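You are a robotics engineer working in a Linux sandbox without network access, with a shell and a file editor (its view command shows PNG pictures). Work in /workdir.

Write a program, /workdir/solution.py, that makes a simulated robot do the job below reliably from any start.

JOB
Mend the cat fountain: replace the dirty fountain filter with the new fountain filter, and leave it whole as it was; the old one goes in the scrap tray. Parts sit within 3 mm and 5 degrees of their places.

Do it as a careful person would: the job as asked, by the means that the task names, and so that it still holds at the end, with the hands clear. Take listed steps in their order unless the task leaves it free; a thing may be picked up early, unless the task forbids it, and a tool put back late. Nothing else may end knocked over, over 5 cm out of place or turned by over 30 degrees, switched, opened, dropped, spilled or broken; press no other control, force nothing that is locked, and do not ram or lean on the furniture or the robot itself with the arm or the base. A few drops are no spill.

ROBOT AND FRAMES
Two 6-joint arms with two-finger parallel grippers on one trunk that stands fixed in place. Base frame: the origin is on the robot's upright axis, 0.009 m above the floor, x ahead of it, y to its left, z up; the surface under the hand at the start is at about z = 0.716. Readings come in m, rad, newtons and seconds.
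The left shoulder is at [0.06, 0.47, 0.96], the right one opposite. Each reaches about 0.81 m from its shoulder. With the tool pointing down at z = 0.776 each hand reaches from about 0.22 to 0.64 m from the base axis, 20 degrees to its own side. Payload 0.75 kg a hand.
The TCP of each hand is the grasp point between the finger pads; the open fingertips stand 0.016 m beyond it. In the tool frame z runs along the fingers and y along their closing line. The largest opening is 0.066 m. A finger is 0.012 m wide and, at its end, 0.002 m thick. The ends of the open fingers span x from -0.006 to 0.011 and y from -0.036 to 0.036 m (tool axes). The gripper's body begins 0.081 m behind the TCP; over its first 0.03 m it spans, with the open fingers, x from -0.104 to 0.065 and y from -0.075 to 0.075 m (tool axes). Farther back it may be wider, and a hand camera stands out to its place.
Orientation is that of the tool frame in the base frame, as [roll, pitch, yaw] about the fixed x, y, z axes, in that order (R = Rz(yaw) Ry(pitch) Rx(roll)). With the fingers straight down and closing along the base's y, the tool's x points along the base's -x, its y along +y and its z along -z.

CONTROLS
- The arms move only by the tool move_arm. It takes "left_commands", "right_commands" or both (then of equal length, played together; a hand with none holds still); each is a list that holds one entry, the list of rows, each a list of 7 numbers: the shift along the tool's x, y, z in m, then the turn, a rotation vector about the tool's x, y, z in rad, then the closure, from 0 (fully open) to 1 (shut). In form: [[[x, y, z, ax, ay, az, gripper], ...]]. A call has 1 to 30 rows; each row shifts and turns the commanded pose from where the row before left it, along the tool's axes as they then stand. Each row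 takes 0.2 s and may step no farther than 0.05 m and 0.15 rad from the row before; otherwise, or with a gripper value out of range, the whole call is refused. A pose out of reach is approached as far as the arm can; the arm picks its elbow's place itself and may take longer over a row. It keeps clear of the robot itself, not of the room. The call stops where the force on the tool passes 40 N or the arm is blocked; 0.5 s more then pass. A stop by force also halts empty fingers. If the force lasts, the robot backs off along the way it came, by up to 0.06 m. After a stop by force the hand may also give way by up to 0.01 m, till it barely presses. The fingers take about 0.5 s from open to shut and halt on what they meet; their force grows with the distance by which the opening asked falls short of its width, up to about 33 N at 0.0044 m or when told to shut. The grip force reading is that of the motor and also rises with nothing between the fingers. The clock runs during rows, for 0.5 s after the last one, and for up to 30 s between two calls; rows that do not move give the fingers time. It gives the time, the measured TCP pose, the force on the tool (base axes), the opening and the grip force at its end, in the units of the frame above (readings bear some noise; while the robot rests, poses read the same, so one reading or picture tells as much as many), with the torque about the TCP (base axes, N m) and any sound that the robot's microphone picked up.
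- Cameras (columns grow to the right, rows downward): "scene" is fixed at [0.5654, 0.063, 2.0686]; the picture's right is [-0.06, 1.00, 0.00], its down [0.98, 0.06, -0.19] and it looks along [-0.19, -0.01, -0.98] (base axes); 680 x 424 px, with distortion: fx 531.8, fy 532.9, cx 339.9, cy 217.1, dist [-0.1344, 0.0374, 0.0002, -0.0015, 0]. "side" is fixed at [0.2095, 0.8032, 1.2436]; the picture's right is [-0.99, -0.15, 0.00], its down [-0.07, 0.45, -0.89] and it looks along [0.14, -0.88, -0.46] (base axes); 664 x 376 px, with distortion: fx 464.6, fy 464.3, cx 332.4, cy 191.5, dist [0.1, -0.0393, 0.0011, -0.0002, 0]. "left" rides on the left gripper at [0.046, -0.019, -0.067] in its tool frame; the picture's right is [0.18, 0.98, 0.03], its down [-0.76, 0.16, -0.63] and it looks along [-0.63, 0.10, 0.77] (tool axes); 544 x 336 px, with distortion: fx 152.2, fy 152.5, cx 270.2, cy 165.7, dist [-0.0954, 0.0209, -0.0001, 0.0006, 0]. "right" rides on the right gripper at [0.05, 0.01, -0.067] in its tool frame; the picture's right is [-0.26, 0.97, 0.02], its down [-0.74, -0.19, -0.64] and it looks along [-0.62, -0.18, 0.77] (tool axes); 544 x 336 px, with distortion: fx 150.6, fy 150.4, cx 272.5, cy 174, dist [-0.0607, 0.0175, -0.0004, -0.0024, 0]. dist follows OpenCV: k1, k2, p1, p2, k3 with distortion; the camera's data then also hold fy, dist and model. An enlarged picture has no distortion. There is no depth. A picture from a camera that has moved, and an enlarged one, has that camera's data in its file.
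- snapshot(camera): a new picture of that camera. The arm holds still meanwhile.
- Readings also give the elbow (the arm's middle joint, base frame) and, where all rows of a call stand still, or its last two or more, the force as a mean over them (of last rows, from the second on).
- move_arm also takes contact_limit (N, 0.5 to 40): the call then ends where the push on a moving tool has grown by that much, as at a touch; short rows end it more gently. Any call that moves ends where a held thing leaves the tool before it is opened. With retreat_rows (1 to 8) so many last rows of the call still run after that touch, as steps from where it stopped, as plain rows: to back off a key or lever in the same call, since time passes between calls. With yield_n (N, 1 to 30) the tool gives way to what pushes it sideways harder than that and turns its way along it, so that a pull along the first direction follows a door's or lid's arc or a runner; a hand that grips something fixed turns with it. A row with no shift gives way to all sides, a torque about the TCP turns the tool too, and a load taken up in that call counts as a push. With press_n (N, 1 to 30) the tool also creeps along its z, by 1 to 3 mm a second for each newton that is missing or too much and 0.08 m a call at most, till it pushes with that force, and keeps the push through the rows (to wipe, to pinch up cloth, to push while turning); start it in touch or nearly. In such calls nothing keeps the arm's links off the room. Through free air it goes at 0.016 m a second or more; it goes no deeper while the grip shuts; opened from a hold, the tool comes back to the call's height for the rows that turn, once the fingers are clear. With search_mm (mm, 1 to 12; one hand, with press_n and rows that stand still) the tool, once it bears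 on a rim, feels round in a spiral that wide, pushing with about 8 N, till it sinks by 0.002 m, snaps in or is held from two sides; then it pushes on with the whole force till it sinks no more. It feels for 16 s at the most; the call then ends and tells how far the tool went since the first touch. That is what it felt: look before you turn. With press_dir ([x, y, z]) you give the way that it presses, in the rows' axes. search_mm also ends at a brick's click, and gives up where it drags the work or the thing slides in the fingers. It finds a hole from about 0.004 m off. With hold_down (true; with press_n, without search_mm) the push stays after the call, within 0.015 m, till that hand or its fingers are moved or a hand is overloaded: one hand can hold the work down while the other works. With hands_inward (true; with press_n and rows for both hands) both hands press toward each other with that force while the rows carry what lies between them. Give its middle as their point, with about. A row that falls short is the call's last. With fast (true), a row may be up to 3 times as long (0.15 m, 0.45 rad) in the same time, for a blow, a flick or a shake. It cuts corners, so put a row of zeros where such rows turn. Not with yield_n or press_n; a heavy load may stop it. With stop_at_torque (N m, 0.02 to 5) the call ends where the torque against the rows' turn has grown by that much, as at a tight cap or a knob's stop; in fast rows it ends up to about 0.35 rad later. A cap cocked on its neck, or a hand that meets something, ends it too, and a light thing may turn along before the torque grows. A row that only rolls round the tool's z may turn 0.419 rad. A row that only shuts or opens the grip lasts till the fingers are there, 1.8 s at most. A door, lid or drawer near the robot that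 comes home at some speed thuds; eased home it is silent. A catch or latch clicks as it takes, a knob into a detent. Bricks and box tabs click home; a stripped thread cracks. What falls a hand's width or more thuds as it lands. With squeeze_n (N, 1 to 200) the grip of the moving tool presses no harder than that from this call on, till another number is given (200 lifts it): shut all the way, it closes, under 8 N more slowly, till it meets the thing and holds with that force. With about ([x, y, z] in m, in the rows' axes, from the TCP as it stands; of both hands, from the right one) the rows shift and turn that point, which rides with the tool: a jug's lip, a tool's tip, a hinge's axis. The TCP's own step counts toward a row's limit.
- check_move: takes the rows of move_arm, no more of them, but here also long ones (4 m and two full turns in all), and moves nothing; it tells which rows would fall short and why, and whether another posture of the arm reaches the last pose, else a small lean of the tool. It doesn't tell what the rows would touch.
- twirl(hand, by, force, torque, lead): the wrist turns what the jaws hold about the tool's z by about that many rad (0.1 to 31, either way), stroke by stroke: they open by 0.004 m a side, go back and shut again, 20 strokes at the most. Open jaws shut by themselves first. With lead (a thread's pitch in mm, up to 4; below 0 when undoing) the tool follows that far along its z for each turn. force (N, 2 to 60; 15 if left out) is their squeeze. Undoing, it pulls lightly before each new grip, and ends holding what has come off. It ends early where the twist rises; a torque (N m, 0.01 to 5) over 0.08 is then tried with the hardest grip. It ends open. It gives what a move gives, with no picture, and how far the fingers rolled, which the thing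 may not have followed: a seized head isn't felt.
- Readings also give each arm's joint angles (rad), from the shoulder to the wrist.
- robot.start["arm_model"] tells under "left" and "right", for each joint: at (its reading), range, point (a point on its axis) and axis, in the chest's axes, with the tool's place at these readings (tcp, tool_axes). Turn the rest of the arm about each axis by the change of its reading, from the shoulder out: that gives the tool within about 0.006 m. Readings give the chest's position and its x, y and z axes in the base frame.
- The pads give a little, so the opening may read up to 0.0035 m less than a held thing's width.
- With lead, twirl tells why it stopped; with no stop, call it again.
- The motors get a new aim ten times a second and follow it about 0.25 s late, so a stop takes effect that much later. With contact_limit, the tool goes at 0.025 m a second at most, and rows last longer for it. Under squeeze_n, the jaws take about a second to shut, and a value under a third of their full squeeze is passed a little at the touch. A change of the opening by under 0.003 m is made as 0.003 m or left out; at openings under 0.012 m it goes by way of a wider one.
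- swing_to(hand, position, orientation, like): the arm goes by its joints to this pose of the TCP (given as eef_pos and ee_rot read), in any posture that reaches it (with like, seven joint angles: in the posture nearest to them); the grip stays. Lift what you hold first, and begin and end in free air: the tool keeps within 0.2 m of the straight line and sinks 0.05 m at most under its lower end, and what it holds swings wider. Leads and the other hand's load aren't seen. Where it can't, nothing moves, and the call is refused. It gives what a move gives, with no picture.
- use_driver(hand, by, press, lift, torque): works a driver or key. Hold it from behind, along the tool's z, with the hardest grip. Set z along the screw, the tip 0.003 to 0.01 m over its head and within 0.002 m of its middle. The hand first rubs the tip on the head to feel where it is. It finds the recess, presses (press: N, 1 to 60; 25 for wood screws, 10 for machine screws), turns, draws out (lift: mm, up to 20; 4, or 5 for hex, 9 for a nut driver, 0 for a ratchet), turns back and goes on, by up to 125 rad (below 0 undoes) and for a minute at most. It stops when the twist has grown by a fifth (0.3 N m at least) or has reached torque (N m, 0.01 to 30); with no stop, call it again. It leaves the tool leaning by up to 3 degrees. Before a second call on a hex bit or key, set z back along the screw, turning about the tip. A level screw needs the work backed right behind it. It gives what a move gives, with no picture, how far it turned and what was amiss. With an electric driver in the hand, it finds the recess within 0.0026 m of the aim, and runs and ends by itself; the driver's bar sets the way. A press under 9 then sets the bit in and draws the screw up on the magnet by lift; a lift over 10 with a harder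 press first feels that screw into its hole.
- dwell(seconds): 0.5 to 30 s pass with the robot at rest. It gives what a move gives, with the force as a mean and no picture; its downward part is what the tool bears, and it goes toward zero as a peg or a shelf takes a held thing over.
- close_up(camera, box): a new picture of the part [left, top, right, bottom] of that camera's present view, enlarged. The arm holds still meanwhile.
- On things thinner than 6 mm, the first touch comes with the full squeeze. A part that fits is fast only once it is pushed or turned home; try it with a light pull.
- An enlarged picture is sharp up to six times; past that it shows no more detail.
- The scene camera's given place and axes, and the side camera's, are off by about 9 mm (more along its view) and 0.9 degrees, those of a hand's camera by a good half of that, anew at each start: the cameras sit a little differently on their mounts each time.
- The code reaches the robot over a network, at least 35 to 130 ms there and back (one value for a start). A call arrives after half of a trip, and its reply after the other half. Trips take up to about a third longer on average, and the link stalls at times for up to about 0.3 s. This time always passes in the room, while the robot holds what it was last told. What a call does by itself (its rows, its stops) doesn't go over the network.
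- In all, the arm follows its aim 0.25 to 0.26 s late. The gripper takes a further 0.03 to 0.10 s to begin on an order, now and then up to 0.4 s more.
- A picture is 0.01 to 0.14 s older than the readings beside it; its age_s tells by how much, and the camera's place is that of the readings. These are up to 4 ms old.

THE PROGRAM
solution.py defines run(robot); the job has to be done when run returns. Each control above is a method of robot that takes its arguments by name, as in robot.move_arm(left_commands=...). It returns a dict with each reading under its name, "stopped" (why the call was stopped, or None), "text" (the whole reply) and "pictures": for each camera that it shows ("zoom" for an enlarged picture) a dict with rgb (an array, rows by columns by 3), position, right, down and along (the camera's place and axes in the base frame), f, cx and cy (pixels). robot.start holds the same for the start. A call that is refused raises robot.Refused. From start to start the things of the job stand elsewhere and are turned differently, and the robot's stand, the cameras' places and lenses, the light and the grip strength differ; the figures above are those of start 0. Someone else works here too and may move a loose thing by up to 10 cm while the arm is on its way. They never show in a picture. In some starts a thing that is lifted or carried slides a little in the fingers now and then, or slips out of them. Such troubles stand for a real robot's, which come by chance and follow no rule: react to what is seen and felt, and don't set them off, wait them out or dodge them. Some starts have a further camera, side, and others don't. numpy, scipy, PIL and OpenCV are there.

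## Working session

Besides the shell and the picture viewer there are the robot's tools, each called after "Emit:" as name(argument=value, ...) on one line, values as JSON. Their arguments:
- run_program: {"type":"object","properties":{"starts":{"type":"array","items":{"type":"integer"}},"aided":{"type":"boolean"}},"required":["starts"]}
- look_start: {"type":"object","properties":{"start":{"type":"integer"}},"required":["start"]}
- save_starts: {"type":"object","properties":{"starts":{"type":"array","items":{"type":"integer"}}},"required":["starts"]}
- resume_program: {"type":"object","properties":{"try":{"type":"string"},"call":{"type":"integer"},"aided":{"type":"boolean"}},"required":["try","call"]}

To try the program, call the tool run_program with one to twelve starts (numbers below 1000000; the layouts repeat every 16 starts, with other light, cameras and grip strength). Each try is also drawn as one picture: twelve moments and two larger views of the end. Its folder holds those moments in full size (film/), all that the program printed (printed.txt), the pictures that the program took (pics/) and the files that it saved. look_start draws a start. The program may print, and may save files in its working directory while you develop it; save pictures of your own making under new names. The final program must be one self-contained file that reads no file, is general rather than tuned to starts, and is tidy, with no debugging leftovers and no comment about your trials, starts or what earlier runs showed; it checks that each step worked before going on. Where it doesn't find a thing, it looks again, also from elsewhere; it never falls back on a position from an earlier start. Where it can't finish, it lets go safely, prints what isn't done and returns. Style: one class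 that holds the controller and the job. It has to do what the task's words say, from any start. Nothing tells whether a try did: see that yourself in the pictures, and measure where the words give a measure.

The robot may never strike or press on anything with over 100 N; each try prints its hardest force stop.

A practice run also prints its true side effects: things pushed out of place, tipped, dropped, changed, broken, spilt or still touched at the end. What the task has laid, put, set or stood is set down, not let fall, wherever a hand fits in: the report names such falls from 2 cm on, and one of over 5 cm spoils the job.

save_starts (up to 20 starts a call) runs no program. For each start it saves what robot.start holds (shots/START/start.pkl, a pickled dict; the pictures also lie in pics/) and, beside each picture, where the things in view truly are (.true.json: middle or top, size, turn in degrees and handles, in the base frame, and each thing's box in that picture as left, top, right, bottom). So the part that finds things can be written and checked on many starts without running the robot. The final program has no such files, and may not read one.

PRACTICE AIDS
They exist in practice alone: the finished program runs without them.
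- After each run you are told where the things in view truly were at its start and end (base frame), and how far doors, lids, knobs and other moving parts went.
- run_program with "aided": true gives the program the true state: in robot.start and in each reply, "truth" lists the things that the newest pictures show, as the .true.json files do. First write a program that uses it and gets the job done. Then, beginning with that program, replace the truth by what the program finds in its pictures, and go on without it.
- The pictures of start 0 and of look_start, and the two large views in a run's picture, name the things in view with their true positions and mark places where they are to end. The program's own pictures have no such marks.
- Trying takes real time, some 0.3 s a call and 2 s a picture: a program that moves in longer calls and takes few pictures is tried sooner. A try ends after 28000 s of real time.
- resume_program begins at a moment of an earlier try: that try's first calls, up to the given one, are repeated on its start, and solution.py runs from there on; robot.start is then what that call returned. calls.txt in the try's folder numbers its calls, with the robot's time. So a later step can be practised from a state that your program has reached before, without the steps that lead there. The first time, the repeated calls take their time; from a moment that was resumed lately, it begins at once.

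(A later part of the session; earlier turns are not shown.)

```bash
cd /workdir && cat src/50_job.py dev.py e9.py ed.py ov.sh lg.sh
```

```text
    # ------------------------------------------------------------------ finding the things

    def lookouts(self, thing):
        """Ever new views in which to seek a thing, each with the middle and the radius of the search."""
        self.park_both()
        if thing.pose:
            centre = np.r_[thing.pose[0][:2], self.table]
            yield self.look("scene", centre + (0.14 + thing.radius) * AROUND), centre, 0.14
        yield self.look("scene"), np.array([0.42, 0, self.table]), 0.55
        for arm in self.arms.values():
            for side in (0.25, 0.05):
                centre = arm.mirror * [0.42, -side, self.table]
                azimuth = bearing(arm.shoulder - centre)
                self.travel(arm, centre + 0.1 * heading(azimuth) + 0.25 * UP, attitude(azimuth, 0))
                yield self.look(arm.name), centre, 0.22
            self.park(arm)

    def find(self, thing):
        """Seek a thing from above, then from the hands.  A part that was seen before may have tumbled."""
        form = self.form_of(thing)
        tumbled = thing.pose and any(thing is part for part in self.parts)
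        attitudes, rises, tilt = (TILTS, (0, 0.07), 0.1) if tumbled else (TILTS[:1], (0,), 0.02)
        for view, centre, radius in self.lookouts(thing):
            for guess in self.search(view, form, centre, radius, attitudes, rises, 3):
                near = self.look(view.camera, placed(form.points * [1.6, 1.6, 1], guess))
                axis, ray = guess[1][:, 2], unit(view.place - guess[0])
                axes = [UP, axis, 2 * (axis @ ray) * ray - axis] if tumbled else [UP]  # a ring looks alike at two tilts
                fit = max((self.match(near, form, (guess[0], turn_onto(axis, other) @ guess[1]), 0.025, 0.03, tilt)
                           for other in axes), key=lambda fit: fit.support - 0.1 * tilt_of(fit.pose[1]))
                if fit.support > 0.6 and fit.share > 0.4 and self.has_its_colour(near, thing, fit.pose):
                    return self.note_place(thing, view.place, *fit.pose)
        if not thing.pose:
            raise RuntimeError(f"the {thing.name} is nowhere to be seen")

    def has_its_colour(self, view, thing, pose):
        """The two filters have one shape, but the dirty one is brown."""
        if thing.form is not FILTER:
            return True
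        pixels = self.project(view, placed(FILTER.points * [0.8, 0.8, 1], pose))
        red, _, blue = np.median(self.sample(view.rgb, pixels), axis=0)
        return (blue < 0.8 * red) == (thing is self.dirty)

    def note_place(self, thing, camera, origin, rotation):
        """Take a pose seen from afar for what it nearly is: upright, on the table or on the pipe."""
        def at_height(height):
            return camera + (origin - camera) * (height - camera[2]) / (origin - camera)[2]

        if not self.basin.pose:
            self.table = origin[2]
        level = tilt_of(rotation) < UPRIGHT
        if level:
            rotation = self.upright(thing, rotation)
        if thing is self.cover and level and origin[2] > self.table + 0.045:
            thing.on_pipe = True
        elif thing is self.basin or apart(origin, self.basin.pose[0]) > self.basin.radius:
            origin = at_height(self.table + thing.form.discs[0, 1] * np.sin(tilt_of(rotation)))
        elif level:
            seat = self.seat_of(thing)[0]
            thing.on_pipe = apart(at_height(seat[2]), seat) < 0.012 and origin[2] < seat[2] + 0.045
        thing.pose = origin, rotation

    def upright(self, thing, rotation):
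        """The upright attitude nearest to a thing's last one that looks like rotation."""
        yaw, period = yaw_of(thing.pose[1]) if thing.pose else 0.0, self.form_of(thing).period
        return turn(UP * (yaw + wrap(yaw_of(rotation) - yaw, period) if period else yaw))

    def survey(self, stray=None):
        """Find all things anew, among them a part that may have gone astray, and map the table."""
        if stray:
            stray.pose, stray.on_pipe = self.pose_of(stray), False
        for thing in self.things:
            if not thing.on_pipe:
                self.find(thing)
        self.park_both()
        views = [self.look(camera) for camera in ("scene", *HANDS)]
        self.map_table(views)
        if not self.scene_shift.any():
            self.calibrate_scene()
            views[0].place += self.scene_shift
            self.map_table(views)

    def calibrate_scene(self):
        """Correct the scene camera's place by where a hand's camera sees the fountain."""
        plan, origin = self.plan(self.spout, None), self.basin.pose[0]
        self.hover(plan.arm, *self.grip_pose(self.spout, self.seat_of(self.spout), plan.azimuth, plan.lean))
        self.observe(plan.arm, self.basin, 0.06)
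        self.scene_shift, self.table = self.basin.pose[0] - origin, self.basin.pose[0][2]
        for thing in (self.fresh, self.tray):
            thing.pose = thing.pose[0] + self.scene_shift, thing.pose[1]

    def observe(self, arm, thing, radius=0.0, tilt=0.04, support=0.55):
        """Measure a thing, and what the hand holds, with the hand's camera.

        An upright thing also tells by how much the hand truly leans."""
        thing = self.basin if thing.on_pipe else thing
        form = self.form_of(thing)
        view = self.look_past_load(arm, placed(form.points, thing.pose) + (radius + 0.008) * AROUND[:, None])
        fit = self.match(view, form, thing.pose, radius, max(0.008, 0.4 * radius), tilt)
        if fit.support < support:
            raise RuntimeError(f"the {thing.name} is not seen as it should be")
        origin, rotation = fit.pose
        level = turn_onto(rotation[:, 2], UP)
        if tilt_of(thing.pose[1]) < UPRIGHT and tilt_of(level @ arm.skew) < 0.17:
            position = self.tool_pose(arm)[0]
            arm.skew = level @ arm.skew
            origin, rotation = position + level @ (origin - position), self.upright(thing, rotation)
        thing.pose = origin, rotation

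    def load_pose(self, arm):
        position, rotation = self.tool_pose(arm)
        return position + rotation @ arm.hold[0], rotation @ arm.hold[1]

    def note_hold(self, arm, pose):
        position, rotation = self.tool_pose(arm)
        arm.hold = rotation.T @ (pose[0] - position), rotation.T @ pose[1]

    def unload(self, arm):
        arm.load.pose, arm.load = self.load_pose(arm), None

    def look_past_load(self, arm, clouds=()):
        """A view that holds the clouds of points and the load, whose seat in the fingers it measures."""
        if not arm.load:
            return self.look(arm.name, np.vstack(clouds))
        outline = placed(arm.load.form.points * [1.15, 1.15, 1], self.load_pose(arm))
        view = self.look(arm.name, np.vstack([*clouds, outline]))
        self.track_load(arm, view)
        return view

    def track_load(self, arm, view):
        """Follow the load where it slides or swings between the fingers."""
        form, pose = arm.load.form, self.load_pose(arm)
        fit = self.fit(view, form, pose, [0.002] * 3 + [0.05, 0.05, 0.05 if form.period else 0.001], 0.006)
        if fit.support < 0.75:
            grip = pose[0] + arm.load.grip * pose[1][:, 2]
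            swings = [turn(angle * self.tool_pose(arm)[1][:, 1]) for angle in (0, -0.2, 0.2, -0.4, 0.4)]
            fits = [self.match(view, form, (grip + swing @ (pose[0] - grip), swing @ pose[1]), 0.01, 0.005, 0.06)
                    for swing in swings]
            fit = max(fit, *fits, key=lambda fit: fit.support)
        if fit.support > 0.5:
            self.note_hold(arm, fit.pose)
        view.screens.append((form, self.load_pose(arm)))

    def observe_tip(self, arm):
        """Correct the fountain's place by the tip of its pipe, if that shows in the bore of the load."""
        pose = self.load_pose(arm)
        hub = placed(arc(12, 26, ANY, 30)[:, :3], pose)
        view = self.look(arm.name, hub)
        view.screens.append((arm.load.form, pose))
        ray = hub.mean(0) - view.place
        centre = view.place + ray * (self.basin.pose[0][2] + PIPE_TOP - view.place[2]) / ray[2]
        tip, likelihood = self.dark_disc(view, centre, hub)
        view.tip = tip, likelihood  # DEV
        if likelihood > 0.55:
            self.basin.pose = tip - PIPE_TOP * UP, self.basin.pose[1]
        return likelihood > 0.55

    # ------------------------------------------------------------------ handling parts

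    @staticmethod
    def grip_pose(part, pose, azimuth, lean):
        origin, axis = pose[0], pose[1][:, 2]
        rotation = turn_onto(UP, axis) @ attitude(azimuth, lean)
        return origin + part.grip * axis - rotation @ part.pad, rotation

    def tool_for(self, arm, origin, azimuth):
        """The tool pose at which the load stands upright at origin."""
        rotation = self.tool_pose(arm)[1]
        rotation = turn_onto(rotation @ arm.hold[1][:, 2], UP) @ rotation
        rotation = turn((azimuth - bearing(np.cross(UP, rotation[:, 1]))) * UP) @ rotation
        return origin - rotation @ arm.hold[0], rotation

    def hover(self, arm, position, rotation):
        self.travel(arm, np.r_[position[:2], self.table + CRUISE], rotation)

    def steer(self, arm, go, goal, look, tolerance):
        """go() to goal() and look(), again and again until the hand is there."""
        for count in range(6):
            go(arm, *goal(), 0.06)
            look()
            miss = self.tool_pose(arm)[0] - goal()[0]
            if apart(miss, (0, 0)) < tolerance and abs(miss[2]) < max(tolerance, 0.002):
                return
            if count > 2 and np.linalg.norm(miss) > tolerance + 0.004:
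                raise RuntimeError(f"the {arm.name} hand does not get to its place")

    def hold_down(self, arm, other_pose):
        """Press the fountain onto the table with the fingertips."""
        offset, rotation = self.plan_hold(arm, placed(HAND, other_pose))
        seen = self.basin.pose
        self.set_jaws(arm, 0.05)
        self.hover(arm, self.basin.pose[0] + 1.8 * offset, rotation)
        self.observe(arm, self.basin, 0.025)
        for height in (0.03, 0.008):
            self.arrive(arm, self.basin.pose[0] + offset + (self.basin.height + height) * UP, rotation)
            self.observe(arm, self.basin)
        if not self.sink(arm, 0.03, 0.006):
            raise RuntimeError("the fingers do not meet the cover")
        self.move(arm, self.tool_pose(arm)[0], rotation, 0.03, push=-15 * UP)
        arm.pressing, self.basin.pose = True, seen

    def let_up(self, arm):
        position, rotation = self.tool_pose(arm)
        arm.pressing = False
        self.move(arm, position, rotation, push=-3 * UP)
        self.move(arm, position + 0.03 * UP - 0.05 * rotation[:, 2], rotation, 0.06)

    def pull_off(self, arm):
        """Pull ever harder on the spout until it is free of the pipe."""
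        position, rotation = self.tool_pose(arm)
        self.sounds = ""
        for force in (4, 7, 10, 13, 16, 20, 24, 28):
            self.move(arm, position, rotation, push=force * UP)
            if "pop" in self.sounds or self.tool_pose(arm)[0][2] > position[2] + 0.008:
                break
        if "pop" not in self.sounds:
            view = self.look(arm.name, placed(WHOLE.points, self.basin.pose))
            cover, spout = (self.match(view, part.form, self.seat_of(part), 0.01, 0.01, 0.04).pose[0][2] - part.seat
                            for part in (self.cover, self.spout))
            if spout < cover + 0.004:
                self.move(arm, position, rotation, push=UP)
                raise RuntimeError("the spout does not come off")
        arm.load, self.spout.on_pipe = self.spout, False
        self.move(arm, position + 0.03 * UP, rotation, 0.05)

    def take(self, part, plan):
        arm, helper = plan.arm, self.other(plan.arm)
        tight = part is self.spout and part.on_pipe

        def goal(height=0.0):
            pose = self.pose_of(part)
            position, rotation = self.grip_pose(part, pose, plan.azimuth, plan.lean)
            return position + height * pose[1][:, 2], rotation

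        self.hover(arm, *goal())
        self.observe(arm, part, 0.03)
        if tight:
            self.hold_down(helper, goal())
        self.steer(arm, self.move, lambda: goal(0.03), lambda: self.observe(arm, part, 0.015), 0.008)
        self.steer(arm, self.move, goal, lambda: self.observe(arm, part), 0.0018)
        self.set_jaws(arm, 0)
        if abs(self.opening(arm) - part.width) > 0.004:
            raise RuntimeError(f"the fingers missed the {part.name}")
        self.note_hold(arm, self.pose_of(part))
        arm.hold[0][1] -= arm.hold[0][1] + part.grip * arm.hold[1][1, 2]
        if tight:
            self.pull_off(arm)
            self.let_up(helper)
            self.park(helper)
        arm.load, part.on_pipe = part, False

    def carry(self, arm, plan):
        """Lift the load higher than the pipe and take it, upright, over its goal."""
        height = self.table + PIPE_TOP + 0.026
        position, rotation = self.tool_pose(arm)

        def lifted():
            origin, axes = self.load_pose(arm)
            lift = height + arm.load.radius * np.sin(tilt_of(axes)) - origin[2]
            return np.r_[position[:2], self.tool_pose(arm)[0][2] + lift], rotation

        self.steer(arm, self.move, lifted, lambda: self.look_past_load(arm), 0.006)
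        self.move(arm, *self.tool_for(arm, np.r_[plan.goal[0][:2], height], plan.end_azimuth))
        self.look_past_load(arm)

    def release(self, arm):
        self.move(arm, self.tool_pose(arm)[0] - 0.001 * UP, None, push=np.zeros(3))
        self.set_jaws(arm, FULL_OPENING)
        self.move(arm, self.tool_pose(arm)[0] + 0.04 * UP, None, 0.05)

    def set_down(self, arm, plan):
        """Stand the load on the table or in the tray."""
        part, place = arm.load, plan.goal[0]
        self.move(arm, *self.tool_for(arm, place + 0.05 * UP, plan.end_azimuth), 0.08)
        self.look_past_load(arm)
        self.arrive(arm, *self.tool_for(arm, place + 0.036 * UP, plan.end_azimuth))
        landed = self.sink(arm, 0.024, 0.008) or self.sink(arm, 0.036)
        self.say('LANDED', (self.load_pose(arm)[0] - place) * 1e3)  # DEV
        if not landed or self.load_pose(arm)[0][2] > place[2] + 0.015:
            self.bare[apart(CELLS, place) < part.radius] = False
            raise RuntimeError(f"the place for the {part.name} is not free")
        self.unload(arm)
        self.release(arm)
        self.observe(arm, part, 0.01)
        if tilt_of(part.pose[1]) > UPRIGHT:
            raise RuntimeError(f"the {part.name} does not stand level")

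    def off_seat(self, arm):
        return self.load_pose(arm)[0] - self.seat_of(arm.load)[0]

    def aim_at_pipe(self, arm):
        """Measure the fountain by all that the load leaves in sight."""
        if arm.load is self.spout:
            self.observe(arm, self.basin, tilt=0.03, support=0.45)
            return True
        self.look_past_load(arm)
        return self.observe_tip(arm)

    def seek_pipe(self, arm, height, azimuth):
        """Move the load about over the fountain until the pipe is made out."""
        for count in range(12):
            aside = 0.004 * count ** 0.5 * heading(2.4 * count)
            self.arrive(arm, *self.tool_for(arm, self.basin.pose[0] + aside + height * UP, azimuth))
            if self.aim_at_pipe(arm):
                return
        raise RuntimeError(f"the pipe is not seen through the {arm.load.name}")

    def thread(self, arm, azimuth):
        """Lower the load over the pipe.  Where it catches on top of it, lift it and aim anew."""
        part, correction = arm.load, np.zeros(3)
        mouth = PIPE_TOP - (0.006 if part is self.cover else 0.0)
        if part is not self.cover:
            self.observe(arm, self.basin, 0.015, 0.01, 0.45)
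        self.seek_pipe(arm, mouth + 0.007, azimuth)
        for attempt in range(10):
            aside = 0.0006 * (attempt // 2) ** 0.5 * heading(2.4 * attempt)
            offset = correction + aside + (mouth + 0.004) * UP
            self.steer(arm, self.arrive, lambda: self.tool_for(arm, self.basin.pose[0] + offset, azimuth),
                       lambda: self.aim_at_pipe(arm), 0.0006)
            caught = self.sink(arm, 0.012)
            if part is not self.spout and not self.observe_tip(arm) and caught:
                break
            self.say('IN', self.off_seat(arm) * 1e3, aside * 1e3)  # DEV
            correction[:2] += np.clip(0.6 * (aside - self.off_seat(arm))[:2], -0.001, 0.001)
            if not caught:
                self.sink(arm, self.off_seat(arm)[2] + 0.02)
            self.say('HEIGHT', self.off_seat(arm) * 1e3)  # DEV
            if self.off_seat(arm)[2] < min(0.6 * (mouth - part.seat), 0.01) or "snap" in self.sounds:
                return
            rise = mouth + 0.006 - part.seat - self.off_seat(arm)[2]
            self.move(arm, self.tool_pose(arm)[0] + rise * UP, None, 0.04, push=np.zeros(3))
        raise RuntimeError(f"the {part.name} does not go onto the pipe")

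    def leave_on_pipe(self, arm):
        """Press the load home if it is the spout, let go, and see that the fountain looks right."""
        part = arm.load
        self.basin.pose = self.basin.pose[0] + self.off_seat(arm) * [1, 1, 0], self.basin.pose[1]
        self.unload(arm)
        part.on_pipe = True
        if part is self.spout:
            position, rotation = self.tool_pose(arm)
            for force in (4, 8, 12, 16, 20, 24):
                if "snap" not in self.sounds:
                    self.move(arm, position, rotation, push=-force * UP)
            self.move(arm, self.tool_pose(arm)[0], rotation, push=-UP)
        self.release(arm)
        self.observe(arm, self.basin, 0.015, support=0.65)
        if part is self.spout and "snap" not in self.sounds:
            raise RuntimeError("the spout did not snap home")

    def settle_cover(self, plan, height, skew):
        """While the cover's lip rides on the rim of the basin, lift the cover a little and turn it."""
        arm, limit, plan.azimuth = plan.arm, 0.006, plan.end_azimuth
        for angle in (0.09, -0.09, -0.18, 0.18, 0.0, None):
            proud = self.basin.pose[0][2] - height + self.cover.radius * tilt_of(arm.skew @ skew.T)
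            self.say('PROUD %.1f' % (proud * 1e3))  # DEV
            if proud < limit:
                return
            if angle is None:
                raise RuntimeError("the cover does not lie flat")
            self.take(self.cover, plan)
            arm.skew, limit, plan.azimuth = skew, max(limit, proud - 0.0075), plan.end_azimuth + angle
            self.move(arm, self.tool_pose(arm)[0] + 0.008 * UP, None, 0.03, push=np.zeros(3))
            self.arrive(arm, *self.tool_for(arm, self.load_pose(arm)[0] - 0.004 * UP, plan.azimuth))
            self.sink(arm, 0.027)
            self.leave_on_pipe(arm)

    def put_on(self, arm, plan):
        part, self.sounds = arm.load, ""
        self.thread(arm, plan.end_azimuth)
        height, skew = self.basin.pose[0][2], arm.skew
        self.leave_on_pipe(arm)
        if part is self.cover:
            self.settle_cover(plan, height, skew)

    def transfer(self, part, target):
        """Take a part to the fountain, to the tray, or (None) to a free place on the table."""
        plan = self.plan(part, target)
        arm = plan.arm
        part.failed.append(plan)  # until it has worked
        self.park(self.other(arm))
        self.set_jaws(arm, FULL_OPENING)
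        if target:  # the load will hide it, so it is measured with the empty hand
            self.hover(arm, *self.grip_pose(part, plan.goal, plan.end_azimuth, plan.lean))
            self.observe(arm, target, 0.03)
            plan.goal = self.goal_of(part, target)
        skew = arm.skew
        if part.on_pipe:
            part.taken_by = plan
        self.take(part, plan)
        if target:
            arm.skew = skew
        self.carry(arm, plan)
        (self.put_on if target is self.basin else self.set_down)(arm, plan)
        if target is self.tray:
            self.observe(arm, self.tray, 0.02)
            if np.abs((part.pose[0] - self.tray.pose[0]) @ self.tray.pose[1]).max() > 0.022:
                raise RuntimeError("the dirty filter is not in the tray")
        part.failed.clear()

    # ------------------------------------------------------------------ the job

    def let_go(self):
        """Set down what is still held, and take both hands away."""
        for arm in sorted(self.arms.values(), key=lambda arm: (bool(arm.load), not arm.pressing)):
            arm.trim *= 0.3
            if arm.pressing:
                self.let_up(arm)
            if arm.load:
                arm.load.pose = self.load_pose(arm)
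                plan = self.plan(arm.load, None)
                self.carry(arm, plan)
                self.set_down(arm, plan)
            self.set_jaws(arm, FULL_OPENING)
            self.park(arm)

    def prepare(self, again):
        if again:
            self.let_go()
        for arm in self.arms.values():
            self.calibrate_eye(arm)
        self.survey()

    def step(self, part, target, again):
        """One step of the job; after a mishap, from wherever the things have got to."""
        if again:
            self.let_go()
            self.survey(part)
            origin, rotation = part.pose
            if target and not part.on_pipe and (tilt_of(rotation) > UPRIGHT or origin[2] > self.table + 0.015):
                self.transfer(part, None)
        self.transfer(part, target)

    def succeeds(self, action, *arguments):
        try:
            action(*arguments)
            return True
        except (RuntimeError, self.robot.Refused) as mishap:
            print(f"Mishap: {mishap}.")
            self.say('MISHAP', mishap)  # DEV
            return False

    def mend(self):
        steps = [("find the things", self.prepare),
                 ("take off the spout", self.step, self.spout, None),
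                 ("take off the cover", self.step, self.cover, None),
                 ("put the dirty filter in the tray", self.step, self.dirty, self.tray),
                 ("put in the new filter", self.step, self.fresh, self.basin),
                 ("put the cover back", self.step, self.cover, self.basin),
                 ("put the spout back", self.step, self.spout, self.basin)]
        while steps and any(self.succeeds(*steps[0][1:], attempt > 0) for attempt in range(ATTEMPTS)):
            del steps[0]
        if not any(self.succeeds(self.let_go) for _ in range(ATTEMPTS)):
            steps.append(("take the hands away",))
        print("Not done: " + ", ".join(step[0] for step in steps) + "." if steps else "The fountain is mended.")

# ---------------------------------------------------------------- development only
import pickle
np.set_printoptions(precision=1,suppress=True,linewidth=200)
class Dev(FountainMender):
    def __init__(s,robot):
        s.views=[]; s.raw=[]; s.T={}; s.lines=[]; s.tag=''
        FountainMender.__init__(s,robot); s.truth(robot.start)
        class Proxy:
            def __getattr__(p,k):
                f=getattr(robot,k)
                if k not in ('close_up','snapshot'): return f
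                def g(**a):
                    o=f(**a); s.truth(o); return o
                return g
        s.robot=Proxy()
    def truth(s,o):
        if o.get('truth'): s.T.update({k['name']:k for k in o['truth']})
    def say(s,*a): s.lines.append('%.1f '%s.readings['time']+' '.join(str(x) for x in a))
    def make_view(s,camera,picture):
        v=FountainMender.make_view(s,camera,picture)
        if picture is not s.robot.start['pictures'].get(camera):
            v.n=len(s.views); v.tag=s.tag; v.fits=[]; s.views.append(v); v.time=s.readings['time']
            if camera in HANDS: v.tool=s.tool_pose(s.arms[camera])
        return v
    def fit(s,view,form,pose,spread,reach):
        r=FountainMender.fit(s,view,form,pose,spread,reach)
        name=[k for k,v in globals().items() if v is form]
        if hasattr(view,'fits'): view.fits.append(Record(name=name[0] if name else '?',form=form,pose=pose,spread=spread,reach=reach,r=r))
        return r
    def move(s,arm,position,rotation=None,*a,**k):
        p0,R0=s.tool_pose(arm)
        r=FountainMender.move(s,arm,position,rotation,*a,**k); p,R=s.tool_pose(arm)
        s.say('  mv',arm.name[0],'by',(position-p0)*1e3,'err',(p-position)*1e3,'%.1f'%np.degrees(np.linalg.norm(turn_vector(R@(R0 if rotation is None else rotation).T))),'F',s.force(arm),'w %.1f'%(s.opening(arm)*1e3),k.get('push',''),s.readings['stopped'] or '',s.heard())
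        return r
    def set_jaws(s,arm,o,*a,**k):
        p0=s.tool_pose(arm)[0]; r=FountainMender.set_jaws(s,arm,o,*a,**k)
        s.say('  jaws',arm.name[0],'w %.1f'%(s.opening(arm)*1e3),s.readings[arm.name+'_grasp_force'],'moved',(s.tool_pose(arm)[0]-p0)*1e3,'F',s.force(arm),s.readings['stopped'] or '',s.heard()); return r
    def heard(s): return ' '.join(l for l in s.readings['text'].split('\n') if not l.startswith(('right','chest','left','time')))
    def send(s,arm,poses):
        r=FountainMender.send(s,arm,poses); s.raw.append((arm.name,s.inverse(arm,*arm.aim),s.joints(arm),{k:v for k,v in s.readings.items() if k not in('pictures','truth','arm_model')})); return r
    def travel(s,arm,p,R):
        FountainMender.travel(s,arm,p,R); s.say('  travel',arm.name[0],'err',(s.read_pose(arm)[0]-p)*1e3,'q',s.joints(arm),s.heard())
    def observe(s,arm,thing,*a,**k):
        t=s.basin if thing.on_pipe else thing; p=t.pose[0]
        try: return FountainMender.observe(s,arm,thing,*a,**k)
        finally: v=s.views[-1]; s.say('see',v.n,*['%s %.2f/%.2f'%(f.name,f.r.support,f.r.share) for f in v.fits],'d',(t.pose[0]-p)*1e3,'skew',np.degrees(turn_vector(arm.skew))[:2])
    def observe_tip(s,arm):
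        p=s.basin.pose[0]; r=FountainMender.observe_tip(s,arm); v=s.views[-1]
        s.say('tip',v.n,'%.2f'%v.tip[1],'d',(s.basin.pose[0]-p)[:2]*1e3,'off',s.off_seat(arm)*1e3); return r
    def track_load(s,arm,view,*a):
        h=arm.hold; r=FountainMender.track_load(s,arm,view,*a); g=arm.hold[0]+arm.hold[1][:,2]*arm.load.grip
        n=len(view.fits); view.fits=sorted(view.fits,key=lambda f:f.r.support)[-1:]; s.say('load',view.n,'%.2f/%.2f'%(view.fits[-1].r.support,view.fits[-1].r.share),'WIDE'*(n>1),'grip-pad',(g-arm.load.pad)*1e3,'turn',np.degrees(np.cross(h[1][:,2],arm.hold[1][:,2]))); return r
    def plan(s,part,target,*a):
        p=FountainMender.plan(s,part,target,*a); s.tag=part.name
        s.say('PLAN',part.name,p.arm.name,'cost %.1f'%p.cost,np.degrees([p.lean,wrap(p.azimuth),wrap(p.end_azimuth)]),p.goal[0]*1e3); return p
    def find(s,thing):
        n=len(s.views); s.tag='find '+thing.name; r=FountainMender.find(s,thing)
        s.say('FIND',thing.name,'views',n,len(s.views)-1,'%.2f'%max([f.r.support for f in s.views[-1].fits]+[0]),thing.pose[0]*1e3,'tilt %.0f'%np.degrees(tilt_of(thing.pose[1])),thing.on_pipe); return r
    def spy(s,P,r=0.06):
        cam='side' if 'side' in s.robot.start['pictures'] else 'scene'
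        w=FountainMender.make_view(s,cam,s.robot.start['pictures'][cam]); u=s.project(w,P); h=r*w.f/np.linalg.norm(P-w.place); H,W=w.rgb.shape[:2]
        u=np.clip(u,[h,h],[W-h,H-h])
        o=s.robot.close_up(camera=cam,box=[int(u[0]-h),int(u[1]-h),int(u[0]+h),int(u[1]+h)]); s.truth(o); v=s.make_view(cam,o['pictures']['zoom']); v.tag='spy '+s.tag; return v
    def tr(s,n):
        t=[v for k,v in s.T.items() if n in k][0]; return np.r_[t['centre'][:2],t['foot_top_z'][0]],t
    def save(s):
        open('log.txt','w').write('\n'.join(s.lines)+'\n')
        for v in s.views: v.rgb=v.rgb.astype(np.uint8)
        pickle.dump(s.views,open('views.pkl','wb')); pickle.dump((s.raw,s.arms),open('raw.pkl','wb'))
def run(robot):
    s=Dev(robot)
    try: main(s)
    except RuntimeError as e: s.say('TROUBLE',e); print(e)
    finally: s.save()
def main(s):
    s.mend(); s.spy(s.basin.pose[0]+.08*UP,.1)
def rep(p,a,b):
    s=open(p).read(); assert s.count(a)==1,(p,a,s.count(a)); open(p,'w').write(s.replace(a,b))
def between(p,a,b,new):
    s=open(p).read(); i=s.index(a); j=s.index(b,i) if b else len(s); open(p,'w').write(s[:i]+new+s[j:])
H,S,M,V,P,J='src/00_head.py','src/10_shapes.py','src/20_motion.py','src/30_vision.py','src/40_plan.py','src/50_job.py'
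#!/bin/sh
for r in "$@"; do echo "== $r"; ./lg.sh $r | grep -E "PLAN|MISHAP|HEIGHT|PROUD|WIDE|heard|FIND.*(True|tilt [1-9])" | sed 's/ mv .*heard/ heard/; s/PLAN //' | cut -c1-${W:-75} | tr '\n' ';'; echo; done
#!/bin/sh
# lg.sh run from to
sed 's/  */ /g; s/\[ /[/g' runs/$1/log.txt | awk -v a=${2:-0} -v b=${3:-99999} '$1>=a && $1<=b' | cut -c1-${4:-170}
```

```bash
cd /workdir && cat src/*.py dev.py e9.py > solution.py && python -c "import solution" && ls runs | tail -20
```

```text
021_start10
021_start11
021_start12
021_start13
021_start2
021_start28
021_start7
021_start9
022_start10
022_start11
022_start12
022_start14
022_start28
022_start3
022_start7
022_start9
023_start0
023_start10
023_start12
023_start7
```

Emit:
run_program(starts=[12,10,0,7,28,1,2,6], aided=true)

```text
start 12: the program ran to its end; ended at 468 s after 402 calls; force stops 0; side effects: none; picture: runs/024_start12/film.png
truly, at the start (base frame, m): cat fountain basin middle [0.327, 0.027, 0.778], turned -32.0 degrees; new fountain filter middle [0.471, 0.17, 0.738], turned -75.0 degrees; fountain cover middle [0.327, 0.027, 0.807], turned -32.0 degrees; flower spout middle [0.327, 0.027, 0.836], turned -32.0 degrees; scrap top [0.574, 0.0, 0.728], turned -37.0 degrees; leaflet middle [0.654, 0.248, 0.82], turned -35.0 degrees; scrap tray middle [0.574, 0.0, 0.739], turned -37.0 degrees
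truly, at the end (base frame, m): cat fountain basin middle [0.33, 0.024, 0.778], turned -32.0 degrees; new fountain filter middle [0.331, 0.024, 0.778], turned -111.0 degrees; fountain cover middle [0.331, 0.023, 0.807], turned -31.0 degrees; flower spout middle [0.33, 0.024, 0.836], turned -32.0 degrees; dirty fountain filter middle [0.577, 0.001, 0.742], turned -82.0 degrees; scrap top [0.574, 0.0, 0.728], turned -37.0 degrees; nose cone middle [0.14, 0.506, 0.734], turned -26.0 degrees; brass thumb nut middle [0.26, 0.75, 0.732], turned 9.0 degrees
The fountain is mended.

start 10: the program ran to its end; ended at 460 s after 374 calls; force stops 0; side effects: none; picture: runs/024_start10/film.png
truly, at the start (base frame, m): cat fountain basin middle [0.366, -0.008, 0.782], turned -96.0 degrees; new fountain filter middle [0.474, 0.215, 0.742], turned 104.0 degrees; fountain cover middle [0.366, -0.008, 0.811], turned -96.0 degrees; flower spout middle [0.366, -0.008, 0.84], turned -96.0 degrees; scrap top [0.508, -0.2, 0.733], turned -85.0 degrees; scrap tray middle [0.508, -0.2, 0.744], turned -85.0 degrees
truly, at the end (base frame, m): cat fountain basin middle [0.365, -0.005, 0.782], turned -95.0 degrees; new fountain filter middle [0.365, -0.005, 0.782], turned 79.0 degrees; fountain cover middle [0.365, -0.005, 0.811], turned -90.0 degrees; flower spout middle [0.365, -0.005, 0.84], turned -96.0 degrees; dirty fountain filter middle [0.505, -0.196, 0.746], turned -119.0 degrees; scrap top [0.508, -0.2, 0.733], turned -85.0 degrees; nose cone middle [0.52, 0.47, 0.738], turned -61.0 degrees; three-vaned rotor middle [0.516, 0.657, 0.745], turned -48.0 degrees
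The fountain is mended.

start 0: the program ran to its end; ended at 652 s after 533 calls; force stops 0; side effects: none; picture: runs/024_start0/film.png
truly, at the start (base frame, m): cat fountain basin middle [0.408, 0.036, 0.77], turned -103.0 degrees; new fountain filter middle [0.35, 0.242, 0.73], turned 140.0 degrees; fountain cover middle [0.408, 0.036, 0.798], turned -103.0 degrees; flower spout middle [0.408, 0.036, 0.828], turned -103.0 degrees; scrap top [0.475, -0.134, 0.72], turned -85.0 degrees; scrap tray middle [0.475, -0.134, 0.731], turned -85.0 degrees; leaflet middle [0.645, 0.035, 0.812], turned -95.0 degrees
truly, at the end (base frame, m): cat fountain basin middle [0.41, 0.035, 0.77], turned -104.0 degrees; new fountain filter middle [0.409, 0.035, 0.77], turned 169.0 degrees; fountain cover middle [0.41, 0.035, 0.798], turned -100.0 degrees; flower spout middle [0.41, 0.035, 0.828], turned -111.0 degrees; dirty fountain filter middle [0.467, -0.132, 0.734], turned -116.0 degrees; scrap top [0.474, -0.133, 0.72], turned -85.0 degrees
Mishap: the new filter is not seen as it should be.
Mishap: the cover slipped out of the fingers.
The fountain is mended.

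start 7: the program ran to its end; ended at 461 s after 350 calls; force stops 0; side effects: none; picture: runs/024_start7/film.png
truly, at the start (base frame, m): cat fountain basin middle [0.365, -0.112, 0.772], turned -85.0 degrees; new fountain filter middle [0.429, 0.06, 0.732], turned -154.0 degrees; fountain cover middle [0.365, -0.112, 0.801], turned -85.0 degrees; flower spout middle [0.365, -0.112, 0.831], turned -85.0 degrees; scrap top [0.365, -0.321, 0.723], turned -111.0 degrees; scrap tray middle [0.365, -0.321, 0.734], turned -111.0 degrees; leaflet middle [0.676, -0.084, 0.815], turned -81.0 degrees; nose cone middle [0.578, 0.285, 0.728], turned -155.0 degrees
truly, at the end (base frame, m): cat fountain basin middle [0.365, -0.111, 0.772], turned -85.0 degrees; new fountain filter middle [0.364, -0.111, 0.772], turned -132.0 degrees; fountain cover middle [0.365, -0.112, 0.801], turned -88.0 degrees; flower spout middle [0.365, -0.111, 0.831], turned -84.0 degrees; dirty fountain filter middle [0.365, -0.321, 0.736], turned -109.0 degrees; scrap top [0.365, -0.321, 0.723], turned -111.0 degrees; scrap tray middle [0.365, -0.321, 0.734], turned -111.0 degrees
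Mishap: the flower spout is not seen as it should be.
The fountain is mended.

start 28: the program ran to its end; ended at 438 s after 336 calls; force stops 0; side effects: none; picture: runs/024_start28/film.png
truly, at the start (base frame, m): cat fountain basin middle [0.304, -0.063, 0.77], turned -77.0 degrees; new fountain filter middle [0.507, -0.065, 0.73], turned -120.0 degrees; fountain cover middle [0.304, -0.063, 0.799], turned -77.0 degrees; flower spout middle [0.304, -0.063, 0.828], turned -77.0 degrees; scrap top [0.459, -0.257, 0.721], turned -82.0 degrees; scrap tray middle [0.459, -0.257, 0.732], turned -82.0 degrees; leaflet middle [0.692, -0.138, 0.813], turned -80.0 degrees
truly, at the end (base frame, m): cat fountain basin middle [0.303, -0.061, 0.77], turned -78.0 degrees; new fountain filter middle [0.302, -0.06, 0.77], turned -83.0 degrees; fountain cover middle [0.302, -0.061, 0.799], turned -80.0 degrees; flower spout middle [0.303, -0.061, 0.828], turned -80.0 degrees; dirty fountain filter middle [0.456, -0.258, 0.734], turned -105.0 degrees; scrap top [0.459, -0.257, 0.721], turned -82.0 degrees; nose cone middle [0.51, 0.407, 0.726], turned -71.0 degrees
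The fountain is mended.

start 1: the program ran to its end; ended at 489 s after 425 calls; force stops 0; side effects: none; picture: runs/024_start1/film.png
truly, at the start (base frame, m): cat fountain basin middle [0.435, -0.15, 0.775], turned -90.0 degrees; new fountain filter middle [0.464, 0.003, 0.735], turned 97.0 degrees; fountain cover middle [0.435, -0.15, 0.804], turned -90.0 degrees; flower spout middle [0.435, -0.15, 0.833], turned -90.0 degrees; scrap top [0.356, -0.328, 0.725], turned -95.0 degrees; scrap tray middle [0.356, -0.328, 0.736], turned -95.0 degrees; leaflet middle [0.646, -0.291, 0.817], turned -87.0 degrees; nose cone middle [0.534, 0.346, 0.731], turned -94.0 degrees
truly, at the end (base frame, m): cat fountain basin middle [0.434, -0.149, 0.775], turned -90.0 degrees; new fountain filter middle [0.435, -0.15, 0.775], turned 84.0 degrees; fountain cover middle [0.434, -0.149, 0.804], turned -89.0 degrees; flower spout middle [0.434, -0.149, 0.833], turned -87.0 degrees; dirty fountain filter middle [0.342, -0.333, 0.739], turned -105.0 degrees; scrap top [0.355, -0.328, 0.725], turned -95.0 degrees; scrap tray middle [0.355, -0.328, 0.736], turned -95.0 degrees
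Mishap: the cover slipped out of the fingers.
Mishap: the cover slipped out of the fingers.
Mishap: the new filter is not seen as it should be.
Mishap: the new filter slipped out of the fingers.
The fountain is mended.

start 2: the program ran to its end; ended at 515 s after 425 calls; force stops 0; side effects: none; picture: runs/024_start2/film.png
truly, at the start (base frame, m): cat fountain basin middle [0.389, 0.027, 0.781], turned -72.0 degrees; new fountain filter middle [0.312, 0.219, 0.741], turned 85.0 degrees; fountain cover middle [0.389, 0.027, 0.81], turned -72.0 degrees; flower spout middle [0.389, 0.027, 0.839], turned -72.0 degrees; scrap top [0.465, -0.217, 0.732], turned -102.0 degrees; scrap tray middle [0.465, -0.217, 0.743], turned -102.0 degrees; leaflet middle [0.599, 0.042, 0.823], turned -77.0 degrees
truly, at the end (base frame, m): cat fountain basin middle [0.39, 0.025, 0.781], turned -63.0 degrees; new fountain filter middle [0.39, 0.025, 0.781], turned 87.0 degrees; fountain cover middle [0.391, 0.025, 0.81], turned -65.0 degrees; flower spout middle [0.39, 0.025, 0.839], turned -75.0 degrees; dirty fountain filter middle [0.467, -0.215, 0.745], turned -108.0 degrees; scrap top [0.465, -0.217, 0.732], turned -102.0 degrees; nose cone middle [0.542, 0.526, 0.737], turned -85.0 degrees
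The fountain is mended.

start 6: the program ran to its end; ended at 468 s after 419 calls; force stops 0; side effects: none; picture: runs/024_start6/film.png
truly, at the start (base frame, m): cat fountain basin middle [0.377, 0.204, 0.784], turned -74.0 degrees; new fountain filter middle [0.363, 0.378, 0.744], turned -143.0 degrees; fountain cover middle [0.377, 0.204, 0.813], turned -74.0 degrees; flower spout middle [0.377, 0.204, 0.842], turned -74.0 degrees; scrap top [0.447, 0.008, 0.735], turned -88.0 degrees; scrap tray middle [0.447, 0.008, 0.746], turned -88.0 degrees; leaflet middle [0.632, 0.331, 0.827], turned -51.0 degrees
truly, at the end (base frame, m): cat fountain basin middle [0.38, 0.203, 0.784], turned -74.0 degrees; new fountain filter middle [0.379, 0.203, 0.784], turned -168.0 degrees; fountain cover middle [0.379, 0.203, 0.813], turned -73.0 degrees; flower spout middle [0.38, 0.203, 0.842], turned -73.0 degrees; dirty fountain filter middle [0.448, 0.006, 0.748], turned -104.0 degrees; scrap top [0.447, 0.008, 0.735], turned -88.0 degrees; nose cone middle [0.344, 0.676, 0.74], turned -29.0 degrees
The fountain is mended.
```

```bash
cd /workdir && W=70 ./ov.sh 024_start12 024_start10 024_start0 024_start7 024_start28 024_start1 024_start2 024_start6
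```

```text
== 024_start12
27.3 flower spout left cost 4.9 [32. -128.7 -120.4] [275. 210. 720.8];38.0 flower spout left cost 5.0 [32. -128.9 -121.5] [275. 200. 728.9];68.0 heard: pop;103.1 cover left cost 5.3 [32. -128.9 -91.3] [355. 355. 728.9];138.2 dirty filter right cost 9.8 [38. 101.5 52.2] [568.8 -8.1 732.9];173.3 load 40 0.69/0.70 WIDE grip-pad [0.3 -0. -0.6] turn [0. -0.1 0. ;191.3 new filter left cost 5.7 [24. -6.4 -39.2] [325.3 24.8 763.4];266.2 HEIGHT [0.5 -1. 0. ];270.2 cover left cost 4.0 [32. -92.4 -129.4] [328.8 29.1 794. ];322.2 HEIGHT [-0.1 -0.1 7.2];326.2 PROUD 10.9;343.4 PROUD 10.6;365.3 PROUD 10.6;385.0 PROUD 4.0;385.0 flower spout left cost 4.3 [32. -121.9 -129.5] [331.4 20.5 824.2;424.5 HEIGHT [-1.5 -0.1 11.1];431.1 HEIGHT [0.7 -1. 10.5];450.7 HEIGHT [0.5 0.5 0.8];452.1 heard: snap;
== 024_start10
27.9 flower spout left cost 5.1 [24. -105.7 -109.1] [320. 170. 731.1];39.9 flower spout right cost 5.2 [24. 106.3 93.4] [335. -210. 733.5];86.6 heard: pop;121.1 cover left cost 5.5 [24. -107.4 -90.2] [345. 365. 733.5];170.5 dirty filter right cost 4.7 [24. 26.3 1.4] [509.3 -195.9 737.5];196.7 load 42 0.72/0.70 WIDE grip-pad [-1.2 0.1 0.2] turn [0.3 0. 0.1];200.2 load 43 0.64/0.71 WIDE grip-pad [-0.5 0.2 -1.1] turn [0. -1.7 0.;217.1 new filter left cost 4.7 [24. 8.6 -17.3] [373. -17.1 764.6];291.0 HEIGHT [0.2 1.5 -0.1];294.9 cover left cost 3.9 [24. -89.9 -106.6] [368.3 2. 797.2];357.2 HEIGHT [-0.3 -1.3 8.1];361.1 PROUD 2.4;361.1 flower spout right cost 4.4 [24. 93.2 106.4] [367.1 -3.8 829.4];414.7 HEIGHT [-0.7 2.5 10.9];437.8 HEIGHT [0.4 0.5 0.7];442.0 heard: snap;
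== 024_start0
28.7 flower spout left cost 5.4 [24. -99.9 -81.5] [500. 200. 721.4];41.8 flower spout left cost 5.3 [24. -101.1 -82.6] [490. 195. 713.6];73.6 heard: pop;107.2 cover left cost 5.6 [24. 8.9 53.5] [410. 430. 713.6];148.7 dirty filter right cost 5.5 [24. 75.2 69.6] [471.5 -129.3 717.6];177.0 load 39 0.75/0.73 WIDE grip-pad [0.9 0.1 -0.5] turn [0.3 0.1 0.1;198.2 new filter left cost 4.1 [24. -97.6 -111.1] [409.5 37. 755.8];225.3 MISHAP the new filter is not seen as it should be;266.0 new filter left cost 4.2 [24. -119.8 -91. ] [409.5 38.2 753.6];329.1 HEIGHT [-0.7 -0.7 0.5];333.2 cover left cost 4.1 [24. 53.3 9.7] [406.5 37.1 781.6];363.3 MISHAP the cover slipped out of the fingers;400.5 cover left cost 5.0 [24. 73.3 29.1] [407.3 37.3 782.6];459.2 HEIGHT [-0.4 -0.1 7. ];463.5 PROUD 11.9;481.6 PROUD 7.3;502.9 PROUD 2.0;502.9 flower spout left cost 4.9 [24. -82.4 -106. ] [413.6 36.7 812.8];544.5 HEIGHT [0. 0.4 10.7];559.5 HEIGHT [-0.7 0. 9. ];579.0 HEIGHT [-0.3 -0.3 9.6];597.0 HEIGHT [0.8 0.4 10.4];609.4 HEIGHT [-0.5 -2.5 10.6];624.4 HEIGHT [0.7 -0. 10.2];634.4 HEIGHT [-0. 0.5 3.3];635.9 heard: snap;
== 024_start7
28.6 flower spout right cost 5.4 [32. 107.1 88.2] [535. -215. 721.8];40.6 flower spout right cost 5.3 [32. 109.8 90.7] [515. -200. 717.9];70.1 heard: pop;105.1 cover left cost 6.9 [32. -42.5 16.7] [395. 250. 717.9];155.4 dirty filter right cost 3.5 [24. 139.7 116.5] [362.9 -319.4 721.;180.4 load 42 0.76/0.72 WIDE grip-pad [-0.5 -0.1 -0.7] turn [-0.1 -0.5;200.9 new filter left cost 6.3 [32. -108.1 -82.4] [363. -110.8 756.8];267.2 HEIGHT [-0.8 -0.1 1.1];271.2 cover left cost 5.7 [32. 16.8 -41.6] [357. -118.4 789.9];332.2 HEIGHT [-0.3 0. 2.3];336.2 PROUD 3.7;336.2 flower spout right cost 4.5 [32. 90.8 110.2] [353.7 -123. 821.2];358.7 MISHAP the flower spout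 is not seen as it should be;405.1 flower spout right cost 7.2 [32. 65.1 84.2] [362.9 -110.8 813.9];441.4 HEIGHT [0.1 0.8 0.6];442.7 heard: snap;
== 024_start28
28.1 flower spout right cost 4.2 [24. 139.4 126.9] [280. -235. 735.8];38.6 flower spout right cost 4.2 [24. 148.9 135.6] [280. -245. 718.2];70.5 heard: pop;88.4 load 25 0.70/0.83 WIDE grip-pad [0.1 0.5 -1.6] turn [1.6 -1.4 0.7;91.0 load 26 0.71/0.83 WIDE grip-pad [0.1 0.5 -1.4] turn [-1. 0.9 -0.4;107.2 cover left cost 6.7 [32. -105.5 -53.8] [380. 505. 718.2];156.8 dirty filter right cost 3.9 [24. 128.7 98.1] [455.8 -258.4 722.2;186.8 load 40 0.71/0.71 WIDE grip-pad [1.2 -0. -0.6] turn [-0.2 0. -0.;207.4 new filter right cost 6.0 [24. 62.2 99.2] [301.6 -65.4 756.6];264.0 HEIGHT [-0.9 1.6 0.7];268.9 cover left cost 4.4 [32. -53.6 -105.8] [301.2 -62.2 784.5];334.5 HEIGHT [-0.6 -1.2 7.2];338.5 PROUD 10.2;358.1 PROUD 2.0;358.1 flower spout right cost 3.5 [24. 136.1 149.9] [304.2 -62.5 816.7;390.2 load 87 0.70/0.84 WIDE grip-pad [0.3 0.4 -1.1] turn [2.3 -1.5 1.;419.5 HEIGHT [0.7 1.1 0.3];422.3 heard: snap;
== 024_start1
28.2 flower spout right cost 5.7 [24. 121.3 137.2] [260. -160. 729.];38.5 flower spout right cost 5.5 [24. 120.8 137.2] [260. -160. 722.];68.3 heard: pop;102.6 cover right cost 8.8 [24. 70.8 84.4] [295. 20. 722.];115.5 load 31 0.37/0.70 WIDE grip-pad [-2.2 0. -0.6] turn [0. 0. 0.];117.4 MISHAP the cover slipped out of the fingers;131.2 FIND cover views 32 33 0.85 [433.5 -148.8 788.8] tilt 0 True;131.2 cover right cost 10.1 [24. 10.7 54.4] [295. 20. 722.];151.0 MISHAP the cover slipped out of the fingers;161.0 FIND cover views 49 50 0.89 [433.7 -148.2 789.4] tilt 0 True;161.0 cover right cost 10.2 [24. 90.8 84.6] [290. 15. 722.];201.4 dirty filter right cost 3.5 [24. 130.8 116.6] [353.7 -323.3 726.;237.7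 new filter right cost 6.3 [24. 19.6 0.8] [432.9 -148.8 760.2];255.8 MISHAP the new filter is not seen as it should be;265.6 new filter left cost 17.4 [44. -22.3 -49. ] [432.7 -149.4 762. ];292.0 MISHAP the new filter slipped out of the fingers;302.6 new filter left cost 17.3 [44. -62.5 -69. ] [432.6 -149.3 762. ];373.1 HEIGHT [-1.1 -0.2 0.3];377.8 cover right cost 5.2 [24. 84.6 90.8] [429. -156.3 792.6];436.9 HEIGHT [0. 1.5 1.3];440.7 PROUD 1.8;440.7 flower spout right cost 4.9 [24. 137.5 124.6] [432.1 -147.1 818.;471.5 HEIGHT [1. -0.4 0.6];474.3 heard: snap;
== 024_start2
27.9 flower spout left cost 5.5 [24. -103.3 -80.5] [450. 240. 755.3];40.3 flower spout left cost 5.5 [32. -113.4 -83.7] [390. 325. 730.5];72.2 heard: pop;108.9 cover left cost 5.7 [24. 6.7 74.8] [360. 495. 730.5];154.7 dirty filter right cost 4.9 [24. 26.4 -8. ] [466.8 -215.6 734.5];176.7 load 40 0.69/0.72 WIDE grip-pad [0.3 -0.1 -1.4] turn [-0.3 0. -0;180.4 load 41 0.69/0.72 WIDE grip-pad [0.4 -0.1 -1.5] turn [-0. -0.2 -;198.8 new filter left cost 4.1 [24. -104.8 -113.3] [392. 24. 768.7];263.8 HEIGHT [-0.3 -1.4 0.1];268.9 cover left cost 3.9 [24. 75. 7.9] [390.6 25. 796.5];332.8 HEIGHT [1. -1.6 4.6];337.6 PROUD 9.0;356.2 PROUD 7.4;375.4 PROUD 2.7;375.4 flower spout left cost 4.4 [32. -83.8 -110.7] [391.1 26. 825.2];423.1 HEIGHT [0.6 -1.1 10.7];430.8 HEIGHT [-0.2 -0.2 10.3];442.8 HEIGHT [-0.8 -0. 10.4];452.2 HEIGHT [1.1 0.3 11.2];472.1 HEIGHT [-0.7 -0.3 9.3];478.9 HEIGHT [1.4 -1.5 11.4];491.3 HEIGHT [-0.5 0.6 1. ];497.0 heard: snap;
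== 024_start6
28.1 flower spout left cost 4.6 [32. -151.3 -101.5] [360. 515. 728.4];37.5 flower spout left cost 4.7 [32. -150.1 -102.7] [370. 510. 734.7];67.3 heard: pop;103.6 cover left cost 7.6 [24. -129.9 -69.3] [470. 625. 734.7];139.8 dirty filter left cost 5.0 [24. 10. -19.6] [450.4 11. 738.7];168.4 load 41 0.74/0.73 WIDE grip-pad [-3.1 0.1 5. ] turn [-0.2 -0.1 -;186.6 new filter left cost 3.3 [24. -127.4 -149.4] [379. 207.6 770.4];244.1 HEIGHT [0.6 -1. -0.4];248.8 cover left cost 3.9 [24. -69.6 -130. ] [376.9 201.7 800.6];304.4 HEIGHT [-1.1 -0.6 8. ];309.5 PROUD 11.9;328.9 PROUD 9.8;347.0 PROUD 9.3;368.2 PROUD 4.3;368.2 flower spout left cost 3.5 [32. -103.1 -150.8] [379.2 202.2 830.;410.1 HEIGHT [0.5 -2. 11.2];426.7 HEIGHT [-1.1 0. 11.2];435.6 HEIGHT [1. -0. 9.8];450.1 HEIGHT [0.8 0.7 0.9];452.8 heard: snap;
```

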